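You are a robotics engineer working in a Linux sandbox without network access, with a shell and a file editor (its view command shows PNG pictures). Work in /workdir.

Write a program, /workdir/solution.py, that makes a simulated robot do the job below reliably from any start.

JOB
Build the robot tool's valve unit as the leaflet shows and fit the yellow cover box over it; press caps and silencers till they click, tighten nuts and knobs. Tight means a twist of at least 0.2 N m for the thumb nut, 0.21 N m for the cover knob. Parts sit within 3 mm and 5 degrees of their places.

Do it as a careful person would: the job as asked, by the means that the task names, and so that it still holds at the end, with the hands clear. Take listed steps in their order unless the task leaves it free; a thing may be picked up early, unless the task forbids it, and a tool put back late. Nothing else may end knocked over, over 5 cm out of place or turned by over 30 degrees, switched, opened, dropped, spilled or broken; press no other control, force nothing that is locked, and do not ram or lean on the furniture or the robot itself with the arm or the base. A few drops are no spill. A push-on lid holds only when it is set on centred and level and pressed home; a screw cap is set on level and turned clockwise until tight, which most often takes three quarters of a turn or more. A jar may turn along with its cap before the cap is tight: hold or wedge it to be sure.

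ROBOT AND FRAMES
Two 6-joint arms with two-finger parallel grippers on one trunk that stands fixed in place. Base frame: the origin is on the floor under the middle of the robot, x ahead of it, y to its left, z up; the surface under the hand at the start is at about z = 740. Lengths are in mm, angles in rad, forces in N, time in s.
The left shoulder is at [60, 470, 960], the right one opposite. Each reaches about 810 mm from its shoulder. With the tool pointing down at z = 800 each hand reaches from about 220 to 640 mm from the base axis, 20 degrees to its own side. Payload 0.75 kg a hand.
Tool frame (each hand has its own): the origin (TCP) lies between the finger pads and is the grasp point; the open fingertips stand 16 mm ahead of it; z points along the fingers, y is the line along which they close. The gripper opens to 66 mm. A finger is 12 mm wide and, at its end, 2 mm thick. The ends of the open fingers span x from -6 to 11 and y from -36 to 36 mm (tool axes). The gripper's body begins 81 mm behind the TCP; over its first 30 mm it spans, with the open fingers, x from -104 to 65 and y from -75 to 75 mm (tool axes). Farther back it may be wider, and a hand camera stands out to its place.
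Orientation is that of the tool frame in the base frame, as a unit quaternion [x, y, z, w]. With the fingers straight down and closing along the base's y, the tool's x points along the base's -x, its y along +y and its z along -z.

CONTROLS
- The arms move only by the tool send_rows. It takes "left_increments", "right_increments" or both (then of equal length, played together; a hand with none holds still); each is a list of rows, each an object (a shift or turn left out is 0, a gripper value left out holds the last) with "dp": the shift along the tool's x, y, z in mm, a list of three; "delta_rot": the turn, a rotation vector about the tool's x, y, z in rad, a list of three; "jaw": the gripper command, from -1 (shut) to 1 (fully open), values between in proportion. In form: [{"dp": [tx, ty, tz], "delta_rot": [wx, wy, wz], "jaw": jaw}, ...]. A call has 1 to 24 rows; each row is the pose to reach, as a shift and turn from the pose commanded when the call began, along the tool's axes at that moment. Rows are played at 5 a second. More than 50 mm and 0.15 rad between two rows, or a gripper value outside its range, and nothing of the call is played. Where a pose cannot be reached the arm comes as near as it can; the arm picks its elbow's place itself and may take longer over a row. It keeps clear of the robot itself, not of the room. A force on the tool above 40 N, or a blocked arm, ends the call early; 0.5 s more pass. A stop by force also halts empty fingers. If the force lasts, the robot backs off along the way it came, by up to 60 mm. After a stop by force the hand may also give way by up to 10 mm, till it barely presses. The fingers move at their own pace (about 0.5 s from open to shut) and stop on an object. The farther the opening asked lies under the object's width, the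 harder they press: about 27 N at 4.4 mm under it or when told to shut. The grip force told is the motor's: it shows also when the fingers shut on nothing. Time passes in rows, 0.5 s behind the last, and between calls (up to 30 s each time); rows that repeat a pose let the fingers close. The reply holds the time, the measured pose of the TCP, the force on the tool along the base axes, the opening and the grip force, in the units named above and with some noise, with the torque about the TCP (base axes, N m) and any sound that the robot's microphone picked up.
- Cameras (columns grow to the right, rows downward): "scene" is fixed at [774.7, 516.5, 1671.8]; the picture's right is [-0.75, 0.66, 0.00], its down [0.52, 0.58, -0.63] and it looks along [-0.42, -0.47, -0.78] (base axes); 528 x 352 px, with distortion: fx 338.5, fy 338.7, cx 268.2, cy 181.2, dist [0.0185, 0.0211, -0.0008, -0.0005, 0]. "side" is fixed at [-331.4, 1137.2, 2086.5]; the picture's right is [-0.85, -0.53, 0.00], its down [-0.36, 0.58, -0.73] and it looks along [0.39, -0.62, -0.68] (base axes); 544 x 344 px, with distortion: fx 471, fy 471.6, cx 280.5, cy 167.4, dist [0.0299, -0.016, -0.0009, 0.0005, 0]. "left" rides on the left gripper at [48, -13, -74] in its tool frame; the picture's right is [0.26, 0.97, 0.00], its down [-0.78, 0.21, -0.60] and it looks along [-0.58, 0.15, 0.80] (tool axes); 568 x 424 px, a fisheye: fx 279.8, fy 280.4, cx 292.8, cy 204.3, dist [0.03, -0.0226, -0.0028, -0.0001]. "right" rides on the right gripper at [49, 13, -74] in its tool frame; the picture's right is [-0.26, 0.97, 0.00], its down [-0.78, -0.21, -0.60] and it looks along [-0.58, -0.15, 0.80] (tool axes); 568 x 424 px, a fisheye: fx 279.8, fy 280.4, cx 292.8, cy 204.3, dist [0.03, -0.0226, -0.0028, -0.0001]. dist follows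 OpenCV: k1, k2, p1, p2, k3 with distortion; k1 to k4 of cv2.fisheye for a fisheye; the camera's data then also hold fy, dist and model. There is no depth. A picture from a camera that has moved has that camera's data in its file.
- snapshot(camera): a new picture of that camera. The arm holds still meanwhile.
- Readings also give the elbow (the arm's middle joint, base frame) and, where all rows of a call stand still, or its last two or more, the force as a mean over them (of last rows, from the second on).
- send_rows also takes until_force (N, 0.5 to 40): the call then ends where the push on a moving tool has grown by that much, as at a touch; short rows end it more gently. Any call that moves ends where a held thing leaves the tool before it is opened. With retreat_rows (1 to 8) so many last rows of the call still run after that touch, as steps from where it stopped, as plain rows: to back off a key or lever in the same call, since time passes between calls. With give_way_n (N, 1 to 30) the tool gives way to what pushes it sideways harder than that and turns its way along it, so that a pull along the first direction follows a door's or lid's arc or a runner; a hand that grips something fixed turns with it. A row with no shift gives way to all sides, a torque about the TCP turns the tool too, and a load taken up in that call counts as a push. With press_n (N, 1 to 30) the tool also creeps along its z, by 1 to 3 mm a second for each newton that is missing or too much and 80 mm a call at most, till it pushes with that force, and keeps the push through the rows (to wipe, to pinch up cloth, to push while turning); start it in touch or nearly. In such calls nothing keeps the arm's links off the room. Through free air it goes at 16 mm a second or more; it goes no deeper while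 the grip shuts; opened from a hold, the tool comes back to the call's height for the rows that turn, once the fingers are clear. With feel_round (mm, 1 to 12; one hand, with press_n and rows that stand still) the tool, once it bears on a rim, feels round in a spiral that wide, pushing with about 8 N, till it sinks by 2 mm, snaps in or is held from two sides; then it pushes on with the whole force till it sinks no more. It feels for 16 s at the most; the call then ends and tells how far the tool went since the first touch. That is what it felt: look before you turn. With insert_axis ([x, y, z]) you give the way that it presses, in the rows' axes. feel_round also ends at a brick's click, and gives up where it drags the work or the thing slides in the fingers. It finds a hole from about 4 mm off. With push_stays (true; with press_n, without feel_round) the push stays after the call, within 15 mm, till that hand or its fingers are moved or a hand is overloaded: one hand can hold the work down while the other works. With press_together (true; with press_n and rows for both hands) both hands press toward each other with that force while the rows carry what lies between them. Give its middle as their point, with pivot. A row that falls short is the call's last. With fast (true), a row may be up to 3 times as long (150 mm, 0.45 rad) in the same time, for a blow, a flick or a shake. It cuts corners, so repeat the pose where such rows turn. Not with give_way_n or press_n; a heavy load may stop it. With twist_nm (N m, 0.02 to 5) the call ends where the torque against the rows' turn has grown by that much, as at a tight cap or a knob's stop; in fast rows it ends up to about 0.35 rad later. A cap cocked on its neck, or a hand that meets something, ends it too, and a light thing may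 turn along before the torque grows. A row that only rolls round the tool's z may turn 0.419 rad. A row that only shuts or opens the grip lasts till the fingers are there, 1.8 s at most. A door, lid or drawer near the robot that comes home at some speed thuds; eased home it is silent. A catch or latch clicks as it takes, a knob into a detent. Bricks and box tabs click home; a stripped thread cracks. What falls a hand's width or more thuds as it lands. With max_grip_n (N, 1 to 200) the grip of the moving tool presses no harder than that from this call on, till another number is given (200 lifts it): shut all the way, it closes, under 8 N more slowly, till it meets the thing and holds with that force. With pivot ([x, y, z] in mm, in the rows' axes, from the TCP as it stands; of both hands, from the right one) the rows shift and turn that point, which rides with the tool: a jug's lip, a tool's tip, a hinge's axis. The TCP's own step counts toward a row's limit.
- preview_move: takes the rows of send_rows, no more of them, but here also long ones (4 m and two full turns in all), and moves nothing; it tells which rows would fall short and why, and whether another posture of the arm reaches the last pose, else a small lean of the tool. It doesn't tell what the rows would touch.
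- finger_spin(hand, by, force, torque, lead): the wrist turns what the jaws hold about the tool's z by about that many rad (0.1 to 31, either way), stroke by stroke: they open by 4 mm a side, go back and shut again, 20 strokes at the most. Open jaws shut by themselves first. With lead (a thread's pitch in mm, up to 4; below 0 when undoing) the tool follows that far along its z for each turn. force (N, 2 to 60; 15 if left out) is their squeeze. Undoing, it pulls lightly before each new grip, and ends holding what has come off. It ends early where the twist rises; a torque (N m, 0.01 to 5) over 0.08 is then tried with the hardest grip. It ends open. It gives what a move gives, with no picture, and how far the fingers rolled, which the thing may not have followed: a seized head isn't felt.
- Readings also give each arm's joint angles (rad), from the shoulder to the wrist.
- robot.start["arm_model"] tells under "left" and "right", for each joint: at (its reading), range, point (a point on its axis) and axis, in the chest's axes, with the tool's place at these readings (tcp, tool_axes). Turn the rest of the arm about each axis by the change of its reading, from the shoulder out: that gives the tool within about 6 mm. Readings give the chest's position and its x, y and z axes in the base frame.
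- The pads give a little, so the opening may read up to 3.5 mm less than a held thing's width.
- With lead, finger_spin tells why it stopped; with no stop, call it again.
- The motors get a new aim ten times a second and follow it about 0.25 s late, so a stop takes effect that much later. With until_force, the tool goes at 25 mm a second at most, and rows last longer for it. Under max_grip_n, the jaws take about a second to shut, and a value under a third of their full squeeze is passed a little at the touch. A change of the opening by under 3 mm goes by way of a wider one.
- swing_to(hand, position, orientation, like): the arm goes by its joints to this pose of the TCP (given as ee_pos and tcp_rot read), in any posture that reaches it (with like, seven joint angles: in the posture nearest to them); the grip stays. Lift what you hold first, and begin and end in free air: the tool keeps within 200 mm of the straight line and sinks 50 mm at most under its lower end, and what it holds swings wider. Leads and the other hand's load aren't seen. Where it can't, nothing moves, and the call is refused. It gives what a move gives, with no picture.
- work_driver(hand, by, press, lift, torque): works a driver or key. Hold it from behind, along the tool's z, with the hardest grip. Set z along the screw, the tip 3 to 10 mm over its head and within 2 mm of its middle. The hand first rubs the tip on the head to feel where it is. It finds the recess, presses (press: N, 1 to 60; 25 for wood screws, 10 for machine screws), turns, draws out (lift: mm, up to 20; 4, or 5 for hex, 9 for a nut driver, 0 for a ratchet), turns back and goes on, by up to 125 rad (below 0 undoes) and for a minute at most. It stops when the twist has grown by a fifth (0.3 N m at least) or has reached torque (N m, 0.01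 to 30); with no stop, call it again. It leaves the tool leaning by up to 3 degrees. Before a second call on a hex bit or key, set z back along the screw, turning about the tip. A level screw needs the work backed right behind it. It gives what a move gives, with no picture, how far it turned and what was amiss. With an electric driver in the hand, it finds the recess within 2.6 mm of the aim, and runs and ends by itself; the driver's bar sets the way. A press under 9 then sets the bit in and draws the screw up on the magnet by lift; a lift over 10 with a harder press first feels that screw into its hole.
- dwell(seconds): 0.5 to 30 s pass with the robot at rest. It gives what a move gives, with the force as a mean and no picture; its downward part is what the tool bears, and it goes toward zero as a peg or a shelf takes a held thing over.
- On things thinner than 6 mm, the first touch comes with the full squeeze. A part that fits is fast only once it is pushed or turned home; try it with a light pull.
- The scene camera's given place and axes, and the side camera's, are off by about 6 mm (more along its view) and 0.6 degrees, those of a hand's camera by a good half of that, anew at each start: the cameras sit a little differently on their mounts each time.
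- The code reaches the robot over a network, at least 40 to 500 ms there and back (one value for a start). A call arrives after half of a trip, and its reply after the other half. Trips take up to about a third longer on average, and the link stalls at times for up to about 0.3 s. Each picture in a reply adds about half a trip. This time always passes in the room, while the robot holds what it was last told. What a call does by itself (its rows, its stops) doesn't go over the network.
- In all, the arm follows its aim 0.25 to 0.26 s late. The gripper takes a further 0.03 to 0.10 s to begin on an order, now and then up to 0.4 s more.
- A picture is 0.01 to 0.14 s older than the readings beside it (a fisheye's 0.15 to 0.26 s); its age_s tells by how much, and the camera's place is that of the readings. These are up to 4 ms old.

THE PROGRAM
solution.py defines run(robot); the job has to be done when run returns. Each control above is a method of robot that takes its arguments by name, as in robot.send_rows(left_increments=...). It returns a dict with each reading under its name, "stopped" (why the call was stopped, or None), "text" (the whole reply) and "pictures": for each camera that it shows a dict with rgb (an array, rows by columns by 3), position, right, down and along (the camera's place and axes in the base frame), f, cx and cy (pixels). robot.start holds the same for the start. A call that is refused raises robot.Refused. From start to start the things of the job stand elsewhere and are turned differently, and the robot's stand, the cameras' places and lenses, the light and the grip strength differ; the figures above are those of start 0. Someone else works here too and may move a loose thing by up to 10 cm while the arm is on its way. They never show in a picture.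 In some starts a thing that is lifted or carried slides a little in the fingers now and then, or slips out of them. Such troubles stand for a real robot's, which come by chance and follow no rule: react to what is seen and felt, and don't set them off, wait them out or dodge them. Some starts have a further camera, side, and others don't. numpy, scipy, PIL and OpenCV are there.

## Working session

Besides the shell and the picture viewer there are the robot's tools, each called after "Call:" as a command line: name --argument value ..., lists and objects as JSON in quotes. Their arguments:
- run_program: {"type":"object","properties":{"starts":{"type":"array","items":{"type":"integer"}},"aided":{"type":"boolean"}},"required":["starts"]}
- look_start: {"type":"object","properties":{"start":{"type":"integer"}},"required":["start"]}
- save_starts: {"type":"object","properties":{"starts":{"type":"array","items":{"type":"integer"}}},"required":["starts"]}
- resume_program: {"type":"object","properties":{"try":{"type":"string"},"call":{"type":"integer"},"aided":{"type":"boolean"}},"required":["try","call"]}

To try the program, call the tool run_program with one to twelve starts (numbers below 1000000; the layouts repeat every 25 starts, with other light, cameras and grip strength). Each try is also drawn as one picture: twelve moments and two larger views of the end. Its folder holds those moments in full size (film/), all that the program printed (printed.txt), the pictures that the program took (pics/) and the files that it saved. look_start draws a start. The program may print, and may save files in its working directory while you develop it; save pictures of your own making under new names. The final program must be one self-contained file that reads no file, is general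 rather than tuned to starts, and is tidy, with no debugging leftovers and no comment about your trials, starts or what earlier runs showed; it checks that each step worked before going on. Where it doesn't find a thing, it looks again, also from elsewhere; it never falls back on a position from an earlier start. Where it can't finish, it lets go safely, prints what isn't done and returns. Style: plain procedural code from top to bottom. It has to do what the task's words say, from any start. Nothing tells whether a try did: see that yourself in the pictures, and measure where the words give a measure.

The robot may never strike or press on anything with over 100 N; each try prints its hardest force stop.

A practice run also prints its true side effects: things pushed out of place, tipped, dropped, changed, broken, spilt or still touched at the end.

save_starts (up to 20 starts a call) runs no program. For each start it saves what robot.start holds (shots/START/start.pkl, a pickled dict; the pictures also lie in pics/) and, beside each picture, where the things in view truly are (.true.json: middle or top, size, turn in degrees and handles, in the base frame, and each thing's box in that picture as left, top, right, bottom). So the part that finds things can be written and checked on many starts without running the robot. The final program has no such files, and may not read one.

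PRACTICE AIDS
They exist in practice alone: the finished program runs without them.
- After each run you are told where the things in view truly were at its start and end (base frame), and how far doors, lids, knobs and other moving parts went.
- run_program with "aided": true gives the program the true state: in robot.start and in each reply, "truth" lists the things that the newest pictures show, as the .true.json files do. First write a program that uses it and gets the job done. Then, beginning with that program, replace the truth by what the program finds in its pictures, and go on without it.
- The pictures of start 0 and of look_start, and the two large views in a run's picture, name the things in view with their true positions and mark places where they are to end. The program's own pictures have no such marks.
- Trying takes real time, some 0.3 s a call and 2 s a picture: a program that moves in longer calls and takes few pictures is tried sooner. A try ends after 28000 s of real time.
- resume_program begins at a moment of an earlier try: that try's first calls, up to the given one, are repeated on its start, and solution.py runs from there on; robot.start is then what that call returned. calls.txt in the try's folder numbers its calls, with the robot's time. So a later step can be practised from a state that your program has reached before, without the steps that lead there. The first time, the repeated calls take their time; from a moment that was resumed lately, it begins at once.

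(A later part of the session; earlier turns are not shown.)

Call:
run_program --starts '[791,792,795,796,797,798,799,800,801,802,803,804]'

```text
start 791: the program ran to its end; ended at 1625 s after 803 calls; force stops 0; side effects: none; picture: runs/043_start791/film.png
truly, at the start (base frame, mm): air valve middle [365.0, 357.0, 774.0], turned -180.0 degrees; solenoid coil middle [243.0, 402.0, 752.0], turned -101.0 degrees; air valve middle [595.0, 104.0, 774.0], turned 97.0 degrees; solenoid coil middle [319.0, 451.0, 752.0], turned -131.0 degrees; air valve middle [644.0, 306.0, 774.0], turned 11.0 degrees; solenoid coil middle [265.0, 118.0, 752.0], turned -90.0 degrees; blanking block middle [417.0, 278.0, 758.0], turned -157.0 degrees; clamp bar middle [283.0, 264.0, 756.0], turned -100.0 degrees; yellow cover middle [505.0, -454.0, 815.0], turned 128.0 degrees; coil cap middle [447.0, 193.0, 746.0], turned 131.0 degrees; coil cap middle [400.0, 433.0, 746.0], turned 5.0 degrees; coil cap middle [233.0, 2.0, 746.0], turned 177.0 degrees; thumb nut middle [439.0, -230.0, 747.0], turned -140.0 degrees; exhaust silencer middle [604.0, 250.0, 759.0], turned 20.0 degrees; cover knob middle [597.0, 34.0, 749.0], turned 158.0 degrees; thumb nut middle [342.0, -193.0, 747.0], turned 171.0 degrees
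truly, at the end (base frame, mm): air valve middle [432.0, 48.0, 814.0], turned -90.0 degrees; solenoid coil middle [445.0, -49.0, 828.0], turned -38.0 degrees; air valve middle [432.0, -48.0, 814.0], turned -90.0 degrees; solenoid coil middle [445.0, 16.0, 828.0], turned -161.0 degrees; air valve middle [432.0, 16.0, 814.0], turned -90.0 degrees; solenoid coil middle [445.0, 47.0, 828.0], turned -76.0 degrees; blanking block middle [432.0, -16.0, 798.0], turned 90.0 degrees; clamp bar middle [416.0, 0.0, 820.0], turned 90.0 degrees; yellow cover middle [445.0, -1.0, 827.0], turned -90.0 degrees; coil cap middle [445.0, 48.0, 846.0], turned 116.0 degrees; coil cap middle [445.0, 16.0, 846.0], turned -39.0 degrees; coil cap middle [445.0, -48.0, 846.0], turned 67.0 degrees; thumb nut middle [416.0, 76.0, 831.0], turned 14.0 degrees; exhaust silencer middle [483.0, -32.0, 797.0], turned 4.0 degrees; cover knob middle [475.0, 95.0, 869.0], turned 94.0 degrees; thumb nut middle [416.0, -76.0, 831.0], turned -155.0 degrees
The valve unit is built and covered.

start 792: the program ran to its end; ended at 1834 s after 884 calls; force stops 0; side effects: none; picture: runs/043_start792/film.png
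truly, at the start (base frame, mm): air valve middle [416.0, 409.0, 774.0], turned 61.0 degrees; solenoid coil middle [354.0, 504.0, 752.0], turned 12.0 degrees; air valve middle [632.0, 259.0, 774.0], turned 16.0 degrees; solenoid coil middle [745.0, 239.0, 752.0], turned 118.0 degrees; air valve middle [475.0, 176.0, 751.0], turned -134.0 degrees; solenoid coil middle [421.0, 255.0, 752.0], turned -162.0 degrees; blanking block middle [276.0, 56.0, 758.0], turned -77.0 degrees; clamp bar middle [254.0, 257.0, 756.0], turned -72.0 degrees; yellow cover middle [419.0, -424.0, 815.0], turned 55.0 degrees; coil cap middle [351.0, 296.0, 746.0], turned 154.0 degrees; coil cap middle [635.0, 452.0, 746.0], turned -147.0 degrees; coil cap middle [601.0, 171.0, 746.0], turned 48.0 degrees; thumb nut middle [612.0, -136.0, 747.0], turned 39.0 degrees; exhaust silencer middle [480.0, 422.0, 764.0], turned -17.0 degrees; cover knob middle [383.0, -170.0, 749.0], turned -108.0 degrees; thumb nut middle [593.0, -14.0, 747.0], turned 105.0 degrees
truly, at the end (base frame, mm): air valve middle [432.0, 48.0, 814.0], turned -90.0 degrees; solenoid coil middle [444.0, 16.0, 828.0], turned -54.0 degrees; air valve middle [432.0, 16.0, 814.0], turned -90.0 degrees; solenoid coil middle [445.0, -48.0, 828.0], turned 58.0 degrees; air valve middle [432.0, -48.0, 814.0], turned -90.0 degrees; solenoid coil middle [445.0, 48.0, 828.0], turned -176.0 degrees; blanking block middle [432.0, -16.0, 798.0], turned -90.0 degrees; yellow cover middle [445.0, -2.0, 827.0], turned -90.0 degrees; coil cap middle [445.0, 16.0, 846.0], turned 125.0 degrees; coil cap middle [445.0, 48.0, 846.0], turned 168.0 degrees; coil cap middle [445.0, -48.0, 846.0], turned 18.0 degrees; exhaust silencer middle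 [483.0, -32.0, 797.0], turned -92.0 degrees; cover knob middle [475.0, -95.0, 869.0], turned 7.0 degrees; thumb nut middle [416.0, 76.0, 831.0], turned 61.0 degrees; exhaust silencer middle [483.0, 32.0, 797.0], turned 44.0 degrees; cover knob middle [475.0, 95.0, 869.0], turned -164.0 degrees
The valve unit is built and covered.

start 795: the program ran to its end; ended at 301 s after 132 calls; force stops 0; side effects: none; picture: runs/043_start795/film.png
truly, at the start (base frame, mm): air valve middle [329.0, 186.0, 774.0], turned -108.0 degrees; solenoid coil middle [484.0, 511.0, 752.0], turned 179.0 degrees; air valve middle [211.0, 417.0, 774.0], turned 90.0 degrees; solenoid coil middle [232.0, 13.0, 752.0], turned 128.0 degrees; air valve middle [385.0, 470.0, 774.0], turned 16.0 degrees; solenoid coil middle [547.0, 106.0, 752.0], turned -102.0 degrees; blanking block middle [567.0, 227.0, 758.0], turned 78.0 degrees; clamp bar middle [240.0, 260.0, 756.0], turned -90.0 degrees; yellow cover middle [482.0, -362.0, 815.0], turned 2.0 degrees; coil cap middle [310.0, 314.0, 746.0], turned -133.0 degrees; coil cap middle [344.0, 262.0, 746.0], turned 10.0 degrees; coil cap middle [315.0, 381.0, 746.0], turned -69.0 degrees; thumb nut middle [240.0, -197.0, 747.0], turned -92.0 degrees; exhaust silencer middle [197.0, 353.0, 759.0], turned 27.0 degrees; cover knob middle [538.0, -15.0, 749.0], turned 5.0 degrees; thumb nut middle [536.0, -133.0, 747.0], turned -23.0 degrees
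truly, at the end (base frame, mm): air valve middle [329.0, 186.0, 774.0], turned -108.0 degrees; solenoid coil middle [484.0, 511.0, 752.0], turned 179.0 degrees; air valve middle [211.0, 417.0, 774.0], turned 90.0 degrees; solenoid coil middle [232.0, 13.0, 752.0], turned 128.0 degrees; air valve middle [385.0, 470.0, 774.0], turned 16.0 degrees; solenoid coil middle [547.0, 106.0, 752.0], turned -102.0 degrees; blanking block middle [567.0, 227.0, 758.0], turned 78.0 degrees; clamp bar middle [240.0, 260.0, 756.0], turned -90.0 degrees; yellow cover middle [482.0, -362.0, 815.0], turned 2.0 degrees; coil cap middle [310.0, 314.0, 746.0], turned -133.0 degrees; coil cap middle [344.0, 262.0, 746.0], turned 10.0 degrees; coil cap middle [315.0, 381.0, 746.0], turned -69.0 degrees; thumb nut middle [240.0, -197.0, 747.0], turned -92.0 degrees; exhaust silencer middle [192.0, 369.0, 749.0], turned 94.0 degrees; cover knob middle [538.0, -15.0, 749.0], turned 5.0 degrees; thumb nut middle [536.0, -133.0, 747.0], turned -23.0 degrees
Not done: silencer, valve, blanking block, clamp bar, thumb nut, coil, cap, cover, knob

start 796: the program ran to its end; ended at 1603 s after 823 calls; force stops 0; side effects: none; picture: runs/043_start796/film.png
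truly, at the start (base frame, mm): air valve middle [608.0, 272.0, 774.0], turned 166.0 degrees; solenoid coil middle [410.0, 454.0, 752.0], turned -65.0 degrees; air valve middle [591.0, 113.0, 774.0], turned 178.0 degrees; solenoid coil middle [306.0, 458.0, 752.0], turned 171.0 degrees; air valve middle [431.0, 240.0, 774.0], turned 134.0 degrees; solenoid coil middle [358.0, 251.0, 752.0], turned 32.0 degrees; blanking block middle [501.0, 585.0, 758.0], turned -155.0 degrees; clamp bar middle [286.0, 296.0, 756.0], turned -107.0 degrees; yellow cover middle [447.0, -350.0, 815.0], turned 117.0 degrees; coil cap middle [682.0, 412.0, 746.0], turned 110.0 degrees; coil cap middle [453.0, 340.0, 746.0], turned 175.0 degrees; coil cap middle [256.0, 146.0, 746.0], turned -60.0 degrees; thumb nut middle [403.0, -143.0, 747.0], turned -10.0 degrees; exhaust silencer middle [283.0, 73.0, 759.0], turned -172.0 degrees; cover knob middle [266.0, 0.0, 749.0], turned 113.0 degrees; thumb nut middle [521.0, -159.0, 747.0], turned -73.0 degrees
truly, at the end (base frame, mm): air valve middle [432.0, 98.0, 814.0], turned -90.0 degrees; solenoid coil middle [445.0, 66.0, 828.0], turned -144.0 degrees; air valve middle [432.0, 2.0, 814.0], turned -91.0 degrees; solenoid coil middle [445.0, 2.0, 828.0], turned -82.0 degrees; air valve middle [432.0, 66.0, 814.0], turned -90.0 degrees; solenoid coil middle [445.0, 98.0, 828.0], turned 21.0 degrees; blanking block middle [432.0, 34.0, 798.0], turned 90.0 degrees; clamp bar middle [416.0, 50.0, 820.0], turned 90.0 degrees; yellow cover middle [443.0, 51.0, 827.0], turned -90.0 degrees; coil cap middle [445.0, 2.0, 846.0], turned 65.0 degrees; coil cap middle [445.0, 98.0, 846.0], turned 146.0 degrees; coil cap middle [445.0, 66.0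, 846.0], turned -74.0 degrees; thumb nut middle [416.0, -26.0, 831.0], turned 88.0 degrees; exhaust silencer middle [483.0, 82.0, 797.0], turned -172.0 degrees; cover knob middle [475.0, 145.0, 869.0], turned -115.0 degrees; thumb nut middle [416.0, 126.0, 831.0], turned 80.0 degrees
The valve unit is built and covered.

start 797: the program ran to its end; ended at 1903 s after 1013 calls; force stops 0; side effects: none; picture: runs/043_start797/film.png
truly, at the start (base frame, mm): air valve middle [631.0, 124.0, 774.0], turned -179.0 degrees; solenoid coil middle [351.0, 452.0, 752.0], turned 163.0 degrees; air valve middle [433.0, 564.0, 774.0], turned 0.0 degrees; solenoid coil middle [625.0, 567.0, 752.0], turned -8.0 degrees; air valve middle [693.0, 447.0, 774.0], turned 70.0 degrees; solenoid coil middle [274.0, 118.0, 752.0], turned 131.0 degrees; blanking block middle [228.0, 325.0, 758.0], turned -174.0 degrees; clamp bar middle [290.0, 360.0, 756.0], turned -90.0 degrees; yellow cover middle [581.0, -278.0, 815.0], turned 149.0 degrees; coil cap middle [411.0, 271.0, 746.0], turned -88.0 degrees; coil cap middle [438.0, 383.0, 746.0], turned -89.0 degrees; coil cap middle [608.0, 345.0, 746.0], turned 59.0 degrees; thumb nut middle [593.0, -71.0, 747.0], turned 60.0 degrees; exhaust silencer middle [240.0, 454.0, 759.0], turned -15.0 degrees; cover knob middle [334.0, -115.0, 749.0], turned 93.0 degrees; thumb nut middle [596.0, 213.0, 747.0], turned 72.0 degrees
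truly, at the end (base frame, mm): air valve middle [432.0, 116.0, 814.0], turned -90.0 degrees; solenoid coil middle [446.0, 147.0, 828.0], turned 113.0 degrees; air valve middle [432.0, 148.0, 814.0], turned -90.0 degrees; solenoid coil middle [445.0, 52.0, 828.0], turned -23.0 degrees; air valve middle [432.0, 52.0, 814.0], turned -90.0 degrees; solenoid coil middle [445.0, 116.0, 828.0], turned 144.0 degrees; blanking block middle [432.0, 84.0, 798.0], turned -90.0 degrees; clamp bar middle [416.0, 100.0, 820.0], turned 90.0 degrees; yellow cover middle [444.0, 101.0, 827.0], turned -90.0 degrees; coil cap middle [445.0, 52.0, 846.0], turned -104.0 degrees; coil cap middle [445.0, 116.0, 846.0], turned -115.0 degrees; coil cap middle [445.0, 148.0, 846.0], turned 44.0 degrees; thumb nut middle [416.0, 24.0, 831.0], turned 103.0 degrees; exhaust silencer middle [483.0, 132.0, 797.0], turned -44.0 degrees; cover knob middle [475.0, 195.0, 869.0], turned 122.0 degrees; thumb nut middle [416.0, 176.0, 831.0], turned -143.0 degrees
The valve unit is built and covered.

start 798: the program ran to its end; ended at 1783 s after 876 calls; force stops 0; side effects: none; picture: runs/043_start798/film.png
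truly, at the start (base frame, mm): air valve middle [606.0, 361.0, 751.0], turned -130.0 degrees; solenoid coil middle [631.0, 103.0, 752.0], turned 92.0 degrees; air valve middle [621.0, 198.0, 774.0], turned -44.0 degrees; solenoid coil middle [321.0, 273.0, 752.0], turned -95.0 degrees; air valve middle [386.0, 337.0, 774.0], turned -18.0 degrees; solenoid coil middle [352.0, 160.0, 752.0], turned -154.0 degrees; blanking block middle [414.0, 80.0, 758.0], turned 99.0 degrees; clamp bar middle [263.0, 182.0, 756.0], turned -86.0 degrees; yellow cover middle [581.0, -493.0, 815.0], turned -54.0 degrees; coil cap middle [355.0, 64.0, 746.0], turned -143.0 degrees; coil cap middle [233.0, 37.0, 746.0], turned -37.0 degrees; coil cap middle [290.0, -166.0, 746.0], turned 142.0 degrees; thumb nut middle [245.0, -132.0, 747.0], turned 174.0 degrees; exhaust silencer middle [286.0, 5.0, 759.0], turned 119.0 degrees; cover knob middle [502.0, -305.0, 749.0], turned 102.0 degrees; thumb nut middle [348.0, -396.0, 747.0], turned 90.0 degrees
truly, at the end (base frame, mm): air valve middle [432.0, -148.0, 814.0], turned -90.0 degrees; solenoid coil middle [445.0, -148.0, 828.0], turned 76.0 degrees; air valve middle [432.0, -84.0, 814.0], turned -90.0 degrees; solenoid coil middle [445.0, -84.0, 828.0], turned 57.0 degrees; air valve middle [432.0, -52.0, 814.0], turned -90.0 degrees; solenoid coil middle [446.0, -52.0, 828.0], turned -115.0 degrees; blanking block middle [432.0, -116.0, 798.0], turned 90.0 degrees; clamp bar middle [415.0, -100.0, 820.0], turned -90.0 degrees; yellow cover middle [444.0, -102.0, 827.0], turned -90.0 degrees; coil cap middle [445.0, -148.0, 846.0], turned -143.0 degrees; coil cap middle [445.0, -84.0, 846.0], turned -157.0 degrees; coil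 cap middle [445.0, -52.0, 846.0], turned 126.0 degrees; thumb nut middle [416.0, -176.0, 831.0], turned -176.0 degrees; exhaust silencer middle [483.0, -68.0, 797.0], turned 104.0 degrees; cover knob middle [475.0, -5.0, 869.0], turned 117.0 degrees; thumb nut middle [416.0, -24.0, 831.0], turned 149.0 degrees
The valve unit is built and covered.

start 799: the program ran to its end; ended at 1918 s after 930 calls; force stops 0; side effects: none; picture: runs/043_start799/film.png
truly, at the start (base frame, mm): air valve middle [625.0, 157.0, 751.0], turned 67.0 degrees; solenoid coil middle [342.0, 436.0, 752.0], turned -31.0 degrees; air valve middle [390.0, 227.0, 774.0], turned 44.0 degrees; solenoid coil middle [383.0, 364.0, 752.0], turned 52.0 degrees; air valve middle [490.0, 466.0, 774.0], turned 150.0 degrees; solenoid coil middle [434.0, 115.0, 752.0], turned 110.0 degrees; blanking block middle [728.0, 346.0, 758.0], turned 43.0 degrees; clamp bar middle [297.0, 252.0, 756.0], turned -91.0 degrees; yellow cover middle [402.0, -393.0, 815.0], turned -2.0 degrees; coil cap middle [240.0, 333.0, 746.0], turned -165.0 degrees; coil cap middle [429.0, 283.0, 746.0], turned 37.0 degrees; coil cap middle [350.0, 302.0, 746.0], turned -99.0 degrees; thumb nut middle [255.0, -79.0, 747.0], turned 112.0 degrees; exhaust silencer middle [590.0, 16.0, 759.0], turned 175.0 degrees; cover knob middle [407.0, -247.0, 749.0], turned 21.0 degrees; thumb nut middle [316.0, -245.0, 747.0], turned -8.0 degrees
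truly, at the end (base frame, mm): air valve middle [432.0, -98.0, 814.0], turned -90.0 degrees; solenoid coil middle [445.0, -98.0, 828.0], turned -129.0 degrees; air valve middle [432.0, -2.0, 814.0], turned -91.0 degrees; solenoid coil middle [445.0, -34.0, 828.0], turned -38.0 degrees; air valve middle [432.0, -34.0, 814.0], turned -90.0 degrees; solenoid coil middle [445.0, -3.0, 828.0], turned 114.0 degrees; blanking block middle [432.0, -66.0, 798.0], turned -90.0 degrees; clamp bar middle [415.0, -50.0, 820.0], turned -90.0 degrees; yellow cover middle [446.0, -51.0, 827.0], turned -90.0 degrees; coil cap middle [445.0, -98.0, 846.0], turned -90.0 degrees; coil cap middle [445.0, -2.0, 846.0], turned 22.0 degrees; coil cap middle [445.0, -34.0, 846.0], turned -179.0 degrees; thumb nut middle [416.0, 26.0, 831.0], turned -74.0 degrees; exhaust silencer middle [483.0, -82.0, 797.0], turned 175.0 degrees; cover knob middle [475.0, 45.0, 869.0], turned 85.0 degrees; thumb nut middle [416.0, -126.0, 832.0], turned -167.0 degrees
The valve unit is built and covered.

start 800: the program ran to its end; ended at 1635 s after 803 calls; force stops 1, the hardest at 40 N; side effects: none; picture: runs/043_start800/film.png
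truly, at the start (base frame, mm): air valve middle [545.0, -11.0, 774.0], turned -130.0 degrees; solenoid coil middle [209.0, 3.0, 752.0], turned 105.0 degrees; air valve middle [367.0, 374.0, 774.0], turned -144.0 degrees; solenoid coil middle [223.0, 234.0, 752.0], turned -164.0 degrees; air valve middle [613.0, 276.0, 774.0], turned 99.0 degrees; solenoid coil middle [343.0, 482.0, 752.0], turned -179.0 degrees; blanking block middle [569.0, 144.0, 758.0], turned 178.0 degrees; clamp bar middle [283.0, 192.0, 756.0], turned -97.0 degrees; yellow cover middle [327.0, -505.0, 815.0], turned -174.0 degrees; coil cap middle [366.0, 122.0, 746.0], turned 164.0 degrees; coil cap middle [220.0, -119.0, 746.0], turned -138.0 degrees; coil cap middle [217.0, -56.0, 746.0], turned -119.0 degrees; thumb nut middle [264.0, 43.0, 747.0], turned 176.0 degrees; exhaust silencer middle [312.0, 346.0, 759.0], turned 125.0 degrees; cover knob middle [510.0, -334.0, 749.0], turned 81.0 degrees; thumb nut middle [426.0, -303.0, 747.0], turned -157.0 degrees
truly, at the end (base frame, mm): air valve middle [382.0, -34.0, 814.0], turned -90.0 degrees; solenoid coil middle [395.0, -34.0, 828.0], turned -145.0 degrees; solenoid coil middle [396.0, -99.0, 828.0], turned -79.0 degrees; air valve middle [382.0, -99.0, 814.0], turned -90.0 degrees; solenoid coil middle [395.0, -3.0, 828.0], turned 122.0 degrees; blanking block middle [382.0, -66.0, 798.0], turned 90.0 degrees; clamp bar middle [365.0, -51.0, 820.0], turned 90.0 degrees; yellow cover middle [393.0, -51.0, 827.0], turned -90.0 degrees; coil cap middle [395.0, -99.0, 846.0], turned 86.0 degrees; coil cap middle [395.0, -34.0, 846.0], turned 120.0 degrees; thumb nut middle [366.0, 26.0, 831.0], turned -116.0 degrees; exhaust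 silencer middle [433.0, -82.0, 797.0], turned 51.0 degrees; cover knob middle [425.0, 45.0, 869.0], turned 76.0 degrees; exhaust silencer middle [433.0, -18.0, 797.0], turned -76.0 degrees; cover knob middle [425.0, -145.0, 869.0], turned -30.0 degrees; bar rest middle [283.0, 192.0, 746.0], turned -97.0 degrees
The valve unit is built and covered.

start 801: the program ran to its end; ended at 1792 s after 888 calls; force stops 0; side effects: none; picture: runs/043_start801/film.png
truly, at the start (base frame, mm): air valve middle [416.0, 479.0, 774.0], turned -70.0 degrees; solenoid coil middle [627.0, 370.0, 752.0], turned -122.0 degrees; air valve middle [408.0, 415.0, 774.0], turned -93.0 degrees; solenoid coil middle [453.0, 351.0, 752.0], turned 12.0 degrees; air valve middle [633.0, 502.0, 774.0], turned 5.0 degrees; solenoid coil middle [610.0, 235.0, 752.0], turned -13.0 degrees; blanking block middle [624.0, 141.0, 758.0], turned -58.0 degrees; clamp bar middle [305.0, 309.0, 756.0], turned -118.0 degrees; yellow cover middle [531.0, -329.0, 815.0], turned -58.0 degrees; coil cap middle [286.0, 157.0, 746.0], turned 48.0 degrees; coil cap middle [416.0, 587.0, 746.0], turned -135.0 degrees; coil cap middle [350.0, 427.0, 746.0], turned 148.0 degrees; thumb nut middle [287.0, -44.0, 747.0], turned -35.0 degrees; exhaust silencer middle [566.0, 6.0, 759.0], turned 102.0 degrees; cover knob middle [439.0, -78.0, 749.0], turned -157.0 degrees; thumb nut middle [273.0, 56.0, 747.0], turned -72.0 degrees
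truly, at the end (base frame, mm): air valve middle [432.0, 148.0, 814.0], turned -90.0 degrees; solenoid coil middle [444.0, 116.0, 828.0], turned 175.0 degrees; air valve middle [432.0, 52.0, 814.0], turned -90.0 degrees; solenoid coil middle [445.0, 147.0, 828.0], turned -23.0 degrees; air valve middle [432.0, 116.0, 814.0], turned -90.0 degrees; solenoid coil middle [445.0, 52.0, 828.0], turned 20.0 degrees; blanking block middle [432.0, 84.0, 798.0], turned -89.0 degrees; clamp bar middle [415.0, 101.0, 820.0], turned 90.0 degrees; yellow cover middle [445.0, 101.0, 827.0], turned -90.0 degrees; coil cap middle [445.0, 52.0, 846.0], turned 65.0 degrees; coil cap middle [445.0, 148.0, 846.0], turned 164.0 degrees; coil cap middle [445.0, 116.0, 846.0], turned 103.0 degrees; thumb nut middle [416.0, 24.0, 831.0], turned 27.0 degrees; exhaust silencer middle [483.0, 68.0, 797.0], turned 147.0 degrees; cover knob middle [475.0, 195.0, 869.0], turned 166.0 degrees; thumb nut middle [416.0, 176.0, 831.0], turned 55.0 degrees
The valve unit is built and covered.

start 802: the program ran to its end; ended at 1582 s after 721 calls; force stops 1, the hardest at 40 N; side effects: none; picture: runs/043_start802/film.png
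truly, at the start (base frame, mm): air valve middle [504.0, 524.0, 774.0], turned 139.0 degrees; solenoid coil middle [674.0, 413.0, 752.0], turned -154.0 degrees; air valve middle [585.0, 309.0, 774.0], turned -48.0 degrees; solenoid coil middle [353.0, 312.0, 752.0], turned -48.0 degrees; air valve middle [581.0, 118.0, 774.0], turned -173.0 degrees; solenoid coil middle [680.0, 324.0, 752.0], turned 166.0 degrees; blanking block middle [414.0, 249.0, 758.0], turned -13.0 degrees; clamp bar middle [240.0, 310.0, 756.0], turned -90.0 degrees; yellow cover middle [376.0, -347.0, 815.0], turned 148.0 degrees; coil cap middle [572.0, 202.0, 746.0], turned -73.0 degrees; coil cap middle [291.0, 389.0, 746.0], turned 144.0 degrees; coil cap middle [224.0, 181.0, 746.0], turned -161.0 degrees; thumb nut middle [525.0, 74.0, 747.0], turned -132.0 degrees; exhaust silencer middle [524.0, -4.0, 759.0], turned -179.0 degrees; cover knob middle [228.0, -56.0, 749.0], turned 20.0 degrees; thumb nut middle [205.0, -161.0, 747.0], turned -166.0 degrees
truly, at the end (base frame, mm): air valve middle [382.0, 66.0, 814.0], turned -90.0 degrees; solenoid coil middle [395.0, 66.0, 828.0], turned 128.0 degrees; air valve middle [382.0, 98.0, 814.0], turned -90.0 degrees; solenoid coil middle [396.0, 98.0, 828.0], turned -66.0 degrees; air valve middle [382.0, 2.0, 814.0], turned -89.0 degrees; solenoid coil middle [395.0, 2.0, 828.0], turned -164.0 degrees; blanking block middle [382.0, 34.0, 798.0], turned -90.0 degrees; clamp bar middle [366.0, 49.0, 820.0], turned 90.0 degrees; yellow cover middle [393.0, 49.0, 827.0], turned -90.0 degrees; coil cap middle [395.0, 66.0, 846.0], turned -103.0 degrees; coil cap middle [395.0, 98.0, 846.0], turned 114.0 degrees; coil cap middle [395.0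, 2.0, 846.0], turned -25.0 degrees; thumb nut middle [366.0, 126.0, 831.0], turned -161.0 degrees; exhaust silencer middle [433.0, 18.0, 797.0], turned 153.0 degrees; cover knob middle [425.0, 145.0, 869.0], turned -53.0 degrees; thumb nut middle [366.0, -26.0, 831.0], turned 129.0 degrees
The valve unit is built and covered.

start 803: the program ran to its end; ended at 1629 s after 826 calls; force stops 2, the hardest at 40 N; side effects: none; picture: runs/043_start803/film.png
truly, at the start (base frame, mm): air valve middle [433.0, 296.0, 760.0], turned -169.0 degrees; solenoid coil middle [758.0, 259.0, 752.0], turned 19.0 degrees; air valve middle [619.0, 221.0, 751.0], turned -69.0 degrees; solenoid coil middle [405.0, 269.0, 752.0], turned 13.0 degrees; air valve middle [301.0, 434.0, 774.0], turned 130.0 degrees; solenoid coil middle [584.0, 40.0, 752.0], turned 64.0 degrees; blanking block middle [425.0, 191.0, 758.0], turned -30.0 degrees; clamp bar middle [334.0, 287.0, 756.0], turned -81.0 degrees; yellow cover middle [407.0, -297.0, 815.0], turned 176.0 degrees; coil cap middle [427.0, 395.0, 746.0], turned 16.0 degrees; coil cap middle [243.0, 313.0, 746.0], turned -106.0 degrees; coil cap middle [259.0, 14.0, 746.0], turned -99.0 degrees; thumb nut middle [252.0, -116.0, 747.0], turned 107.0 degrees; exhaust silencer middle [614.0, -48.0, 759.0], turned -122.0 degrees; cover knob middle [512.0, -176.0, 749.0], turned -58.0 degrees; thumb nut middle [619.0, -97.0, 747.0], turned 88.0 degrees
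truly, at the end (base frame, mm): air valve middle [432.0, 16.0, 814.0], turned -90.0 degrees; solenoid coil middle [445.0, -48.0, 828.0], turned -44.0 degrees; air valve middle [432.0, -48.0, 814.0], turned -90.0 degrees; solenoid coil middle [445.0, 48.0, 828.0], turned -2.0 degrees; air valve middle [432.0, 48.0, 814.0], turned -89.0 degrees; solenoid coil middle [445.0, 16.0, 828.0], turned 35.0 degrees; blanking block middle [432.0, -16.0, 798.0], turned -90.0 degrees; clamp bar middle [416.0, 1.0, 820.0], turned 90.0 degrees; yellow cover middle [445.0, -1.0, 827.0], turned -90.0 degrees; coil cap middle [445.0, 48.0, 846.0], turned -17.0 degrees; coil cap middle [445.0, -48.0, 846.0], turned 28.0 degrees; coil cap middle [445.0, 16.0, 846.0], turned -8.0 degrees; thumb nut middle [416.0, 76.0, 831.0], turned -87.0 degrees; exhaust silencer middle [483.0, -32.0, 797.0], turned -152.0 degrees; cover knob middle [475.0, 95.0, 869.0], turned -31.0 degrees; thumb nut middle [416.0, -76.0, 831.0], turned 155.0 degrees
The valve unit is built and covered.

start 804: the program ran to its end; ended at 1714 s after 878 calls; force stops 0; side effects: none; picture: runs/043_start804/film.png
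truly, at the start (base frame, mm): air valve middle [311.0, 398.0, 774.0], turned 161.0 degrees; solenoid coil middle [277.0, 258.0, 752.0], turned 85.0 degrees; air valve middle [725.0, 194.0, 774.0], turned -23.0 degrees; solenoid coil middle [406.0, 504.0, 752.0], turned -8.0 degrees; air valve middle [584.0, 44.0, 751.0], turned 17.0 degrees; solenoid coil middle [600.0, 135.0, 752.0], turned -61.0 degrees; blanking block middle [329.0, 218.0, 758.0], turned -153.0 degrees; clamp bar middle [398.0, 293.0, 756.0], turned -88.0 degrees; yellow cover middle [403.0, -350.0, 815.0], turned 4.0 degrees; coil cap middle [447.0, 170.0, 746.0], turned 157.0 degrees; coil cap middle [291.0, 56.0, 746.0], turned 118.0 degrees; coil cap middle [290.0, -28.0, 746.0], turned -130.0 degrees; thumb nut middle [239.0, -6.0, 747.0], turned 90.0 degrees; exhaust silencer middle [607.0, 253.0, 759.0], turned 179.0 degrees; cover knob middle [446.0, -210.0, 749.0], turned -15.0 degrees; thumb nut middle [614.0, -75.0, 747.0], turned 97.0 degrees
truly, at the end (base frame, mm): air valve middle [432.0, 48.0, 814.0], turned -90.0 degrees; solenoid coil middle [445.0, 16.0, 828.0], turned 91.0 degrees; air valve middle [432.0, -48.0, 814.0], turned -90.0 degrees; solenoid coil middle [445.0, 48.0, 828.0], turned -35.0 degrees; air valve middle [432.0, 16.0, 814.0], turned -90.0 degrees; solenoid coil middle [445.0, -48.0, 828.0], turned -84.0 degrees; blanking block middle [432.0, -16.0, 798.0], turned -90.0 degrees; clamp bar middle [416.0, 1.0, 820.0], turned 89.0 degrees; yellow cover middle [444.0, -1.0, 827.0], turned -90.0 degrees; coil cap middle [445.0, 48.0, 846.0], turned 157.0 degrees; coil cap middle [445.0, 16.0, 846.0], turned 118.0 degrees; coil cap middle [445.0, -48.0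, 846.0], turned -144.0 degrees; thumb nut middle [416.0, 76.0, 831.0], turned -66.0 degrees; exhaust silencer middle [483.0, 32.0, 797.0], turned -166.0 degrees; cover knob middle [475.0, 95.0, 869.0], turned 61.0 degrees; thumb nut middle [416.0, -76.0, 831.0], turned 163.0 degrees
The valve unit is built and covered.
```

```bash
cd /workdir; ls runs/043_start795 runs/043_start795/pics | head -90; sed -n 44,132p runs/043_start795/calls.txt | cut -c1-220
```

```text
runs/043_start795:
calls.txt
film
film.png
pics
printed.txt
solution.py

runs/043_start795/pics:
000_left.json
000_left.png
000_right.json
000_right.png
000_scene.json
000_scene.png
000_side.json
000_side.png
004_left.json
004_left.png
006_left.json
006_left.png
009_left.json
009_left.png
011_left.json
011_left.png
014_left.json
014_left.png
016_left.json
016_left.png
019_left.json
019_left.png
021_left.json
021_left.png
024_left.json
024_left.png
026_left.json
026_left.png
029_left.json
029_left.png
031_left.json
031_left.png
035_right.json
035_right.png
038_right.json
038_right.png
040_right.json
040_right.png
043_right.json
043_right.png
045_right.json
045_right.png
048_right.json
048_right.png
051_right.json
051_right.png
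053_right.json
053_right.png
056_right.json
056_right.png
058_right.json
058_right.png
062_left.json
062_left.png
074_left.json
074_left.png
084_left.json
084_left.png
095_left.json
095_left.png
098_left.json
098_left.png
100_left.json
100_left.png
102_left.json
102_left.png
105_left.json
105_left.png
107_left.json
107_left.png
44 73.3 s snapshot
45 76.1 s send_rows
46 76.2 s snapshot
47 87.0 s send_rows
48 90.4 s send_rows
49 90.4 s snapshot
50 92.1 s send_rows
51 93.5 s send_rows
52 94.8 s send_rows
53 95.6 s send_rows
54 96.6 s send_rows
55 97.8 s send_rows
56 102.6 s send_rows
57 103.6 s send_rows
58 103.6 s snapshot
59 105.1 s send_rows
60 107.1 s send_rows
61 107.8 s send_rows
62 109.1 s send_rows
63 110.5 s send_rows
64 116.1 s send_rows
65 117.1 s send_rows
66 117.1 s snapshot
67 118.8 s send_rows
68 120.0 s send_rows
69 120.9 s send_rows
70 122.1 s send_rows
71 124.2 s send_rows
72 124.9 s send_rows
73 125.7 s send_rows
74 127.5 s send_rows
75 130.1 s send_rows
76 130.2 s snapshot
77 132.7 s send_rows
78 132.7 s snapshot
79 136.6 s send_rows
80 136.6 s snapshot
81 139.3 s send_rows
82 139.4 s snapshot
83 142.1 s send_rows
84 142.1 s snapshot
85 146.1 s send_rows
86 146.2 s snapshot
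87 150.8 s send_rows
88 153.0 s send_rows
89 156.4 s send_rows
90 160.8 s send_rows
91 164.6 s send_rows
92 166.8 s send_rows
93 170.3 s send_rows
94 174.7 s send_rows
95 178.7 s send_rows
96 180.7 s send_rows
97 184.0 s send_rows
98 188.4 s send_rows
99 192.2 s send_rows
100 194.2 s send_rows
101 197.6 s send_rows
102 201.9 s send_rows
103 205.7 s send_rows
104 207.6 s send_rows
105 211.0 s send_rows
106 215.4 s send_rows
107 219.1 s send_rows
108 221.0 s send_rows
109 224.4 s send_rows
110 229.0 s send_rows
111 232.7 s send_rows
112 234.6 s send_rows
113 238.0 s send_rows
114 242.4 s send_rows
115 246.2 s send_rows
116 248.2 s send_rows
117 251.6 s send_rows
118 255.9 s send_rows
119 259.9 s send_rows
120 261.8 s send_rows
121 265.2 s send_rows
122 269.6 s send_rows
123 273.3 s send_rows
124 275.3 s send_rows
125 278.7 s send_rows
126 283.1 s send_rows
127 286.8 s send_rows
128 288.8 s send_rows
129 292.1 s send_rows
130 296.5 s send_rows
131 299.6 s send_rows
132 300.7 s send_rows
```

View /workdir/runs/043_start795/film.png

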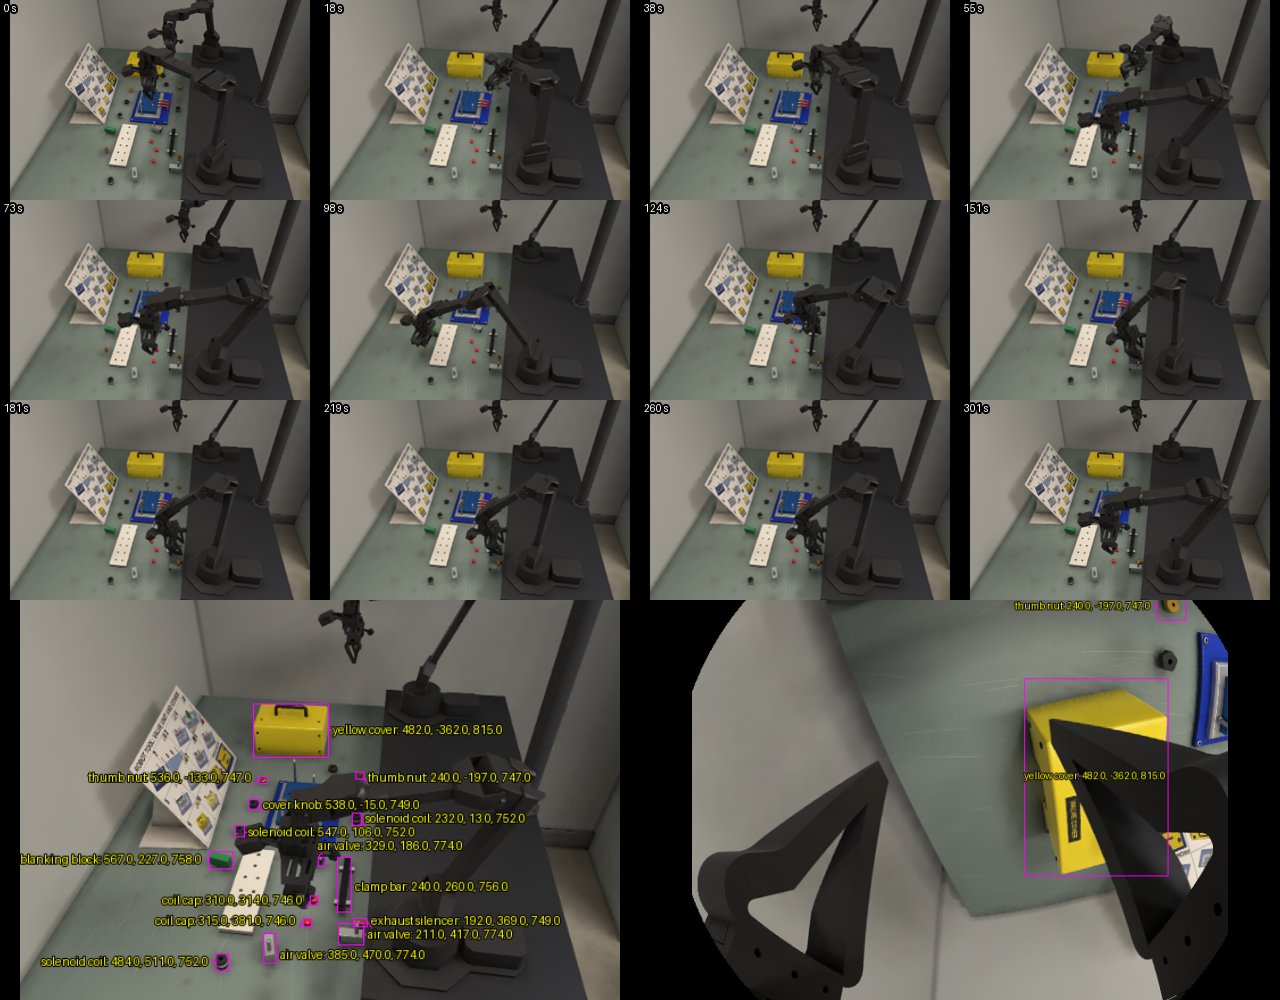

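```bash
cd /workdir && cat dev/tight.py; cat src/z_dev.py; grep -n -i "torque\|twist" runs/043_start799/calls.txt | cut -c1-200 | head -80
```

```text
import sys,re,glob
for run in sys.argv[1:]:
  for d in sorted(glob.glob('/workdir/runs/%s*'%run)):
    L=open(d+'/trace.txt').read().split('\n'); out=[]; name=''; prevTz=None
    for i,l in enumerate(L):
        if l.startswith('== plan'): name=l.split()[2]
        if l.startswith('   stroke'):
            call=L[i-2]; tz=float(re.search(r'Tz (\S+)',call).group(1)); r=L[i-1].split()
            if 'True' in l: out.append('%s[%s a%s Tz%.2f r%s n%s]'%(name[0],'tw' if r[-1]=='True' else 'ROLL',l.split()[1],tz,r[1],r[3]))
    print(d[-12:],' '.join(out))
import os,pickle,time,sys
_log=None; UNITS=np.array([1,1,1,DEG,DEG,DEG]); _t0=time.time()
def say(*a):
    global _log
    if _log is None: _log=open('trace.txt','w'); np.set_printoptions(precision=2,suppress=True,linewidth=200)
    print(*a,file=_log,flush=True)
def extra(r):
    keys=('time_s','left_','right_','chest','left joints','right joints','stops so far')
    return ' | '.join(l for l in r['text'].split('\n') if l.strip() and not l.startswith(keys) and l!=r['stopped'])
def trace_call(job,arm,reply,options,rows):
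    job['calls']=job.get('calls',0)+1; h=arm['hand']; T=tool_of(arm); goal=arm.get('goal',T)
    names=[sys._getframe(k).f_code.co_name for k in (4,3,2)]
    say('  #%d t=%.0f %s'%(job['calls'],reply['time_s'],h[0]),'%2d'%rows,'/'.join(n for n in names if n not in('play','go'))[-24:],T[:3,3].round(1),'off',(T[:3,3]-goal[:3,3]).round(1),'%.1f deg'%(length(turn_of(inverse(goal)@T))/DEG),'F',np.round(reply[h+'_contact_force']),'Tz',reply[h+'_wrist_torque'][2],'w',reply[h+'_width'],'g',reply[h+'_finger_force'],options or '',reply['stopped'] or '',extra(reply))
    job.setdefault('log',[]).append((job['calls'],h,arm['joints'],arm['command'],joints_for(arm,goal),arm.get('side'),reply[h+'_contact_force'],reply[h+'_wrist_torque']))
def trace_picture(job,arm,picture,view):
    job['calls']=job.get('calls',0)+1; n=job['npic']=job.get('npic',-1)+1; view['n']=n
    os.makedirs('v',exist_ok=True)
    pickle.dump(dict(picture=picture,joints=view['joints'],hand=arm['hand'],width=arm['width'],pose=view['pose'],job=strip(job,('sights','log'))),open('v/%03d.pkl'%n,'wb'))
    say('  #%d picture %d %s'%(job['calls'],n,arm['hand']))
MODELS=dict(ROBOT_BASE=ROBOT_BASE,RACK=RACK,LEAFLET=LEAFLET,BAR_REST=BAR_REST,UNEXPLORED=UNEXPLORED)
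def strip(x,drop=()):
    if isinstance(x,dict): return {k:(v['name'] if k=='kind' else [([n for n in MODELS if MODELS[n] is m][0],f) for m,f in v] if k=='others' else strip(v,drop)) for k,v in x.items() if k not in('robot','model','edges','view','views','tries','move')+drop}
    if isinstance(x,list): return [strip(v,drop) for v in x]
    return x
def unstrip(j,robot=None):
    j['robot']=robot; j['others']=[(MODELS[n],f) for n,f in j['others']]
    for p in j['parts']: p['kind']=[k for k in STEPS if k['name']==p['kind']][0]; p.setdefault('uneven',False)
    for h in HANDS:
        if j[h]['held']: j[h]['held']=[p for p in j['parts'] if np.allclose(p['pose'],j[h]['held']['pose'])][0]
    return j
def checkpoint(job):
    os.makedirs('c',exist_ok=True); pickle.dump(strip(job),open('c/%d.pkl'%job['calls'],'wb'))
    say('CHECKPOINT',job['calls'],'cpu %.0f real %.0f'%(time.process_time(),time.time()-_t0))
def trace_move(m):
    p=m['part']; g=m['grip']
    say('== plan',p['kind']['name'],m['arm']['hand'],'cost %.1f'%m['cost'],'final' if m['final'] else 'REGRIP','w',m['width'],'tilt %.0f>%.0f'%tuple(angle_between((F@g)[:3,2],-Z)/DEG for F in(p['pose'],m['seat'])),p['pose'][:3,3].round(),m['seat'][:3,3].round(),m['opening'],m['release'],'stroke %.0f'%(m['stroke']/DEG))
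def trace_parts(job):
    say('fixture',job['fixture'][:2,3],turn_of(job['fixture'])[2]/DEG)
    U=np.r_[[DEG]*6,1,1,1,[DEG]*3,1,1,1,DEG,DEG]
    for h in HANDS: say(h,job[h]['errors']/U)
    for p in job['parts']: say('part %-15s'%p['kind']['name'],carry(p['pose'],p['kind']['middle']).round(1),'yaw %.0f'%(np.arctan2(p['pose'][1,0],p['pose'][0,0])/DEG),'LYING' if p['pose'][2,2]<.9 else '','mean %.2f area %.0f'%(p['total']/p['area'],p['area']),p['rivals'])
    say('parts',len(job['parts']))
def trace_fit(view,model,frame,around):
    if 'n' not in view: return
    if 'im' not in view: view['im']=view['rgb'].copy()
    e=outline(view,model,frame,around,3.0)
    for u in np.round(project(view,carry(frame,e['points']))).astype(int): view['im'][u[1],u[0]]=(255,0,255)
    cv2.imwrite('v/%03d.png'%view['n'],view['im'][:,:,::-1])
TRUE_NAMES={'air valve':VALVE,'exhaust silencer':SILENCER,'blanking block':BLOCK,'clamp bar':BAR,'thumb nut':NUT,'solenoid coil':COIL,'coil cap':CAP,'yellow cover':COVER,'cover knob':KNOB}
def truth_parts(th):
    out=[]
    for t in th:
        k=TRUE_NAMES[t['name']]; F=pose((*t['centre'][:2],740),Z*(t['yaw']+90)*DEG)
        out.append(dict(kind=k,pose=F@(k['rests'][0] if t['tilt']<30 else k['rests'][-1]),placed=False,uneven=False,truth=t))
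    return out
def resume(robot,run,call):
    job=unstrip(pickle.load(open('/workdir/runs/%s/c/%d.pkl'%(run,call),'rb')),robot); job['log']=[]
    for h in HANDS:
        if int(run[:3])<18: job[h]['unsure']=20
    return job
```

```bash
cd /workdir && python - <<'EOF'
import cv2,numpy as np
ims=[cv2.imread('runs/043_start795/pics/%03d_left.png'%n) for n in (84,95,98,102,105,107)]
cv2.imwrite('tmp/a.png',np.vstack([np.hstack(ims[:3]),np.hstack(ims[3:])]))
EOF
python dev/build.py; grep -n "DEV" src/j_run.py src/f_plan.py src/e_arm.py | cut -c1-200
```

```text
2299 lines
src/j_run.py:19:    trace_parts(job)  # DEV
src/j_run.py:39:        checkpoint(job)  # DEV
src/f_plan.py:113:            say("no route", goal[:3, 3])  # DEV
src/f_plan.py:267:                least=(taking.min(1), ends[0]["cost"].min(1)),  # DEV
src/e_arm.py:178:            trace_call(job, arm, reply, "ELBOW %s" % reply[arm["hand"] + "_joint angles"], 0)  # DEV
src/e_arm.py:187:    trace_call(job, arm, reply, options, len(rows))  # DEV
src/e_arm.py:202:    arm["side"] = np.zeros(6)  # DEV
src/e_arm.py:225:    arm["goal"] = path[-1]  # DEV
src/e_arm.py:236:        arm["side"] = side * (push is None) * (first + 25 >= len(commands))  # DEV
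src/e_arm.py:287:    trace_picture(job, arm, picture, view)  # DEV
```

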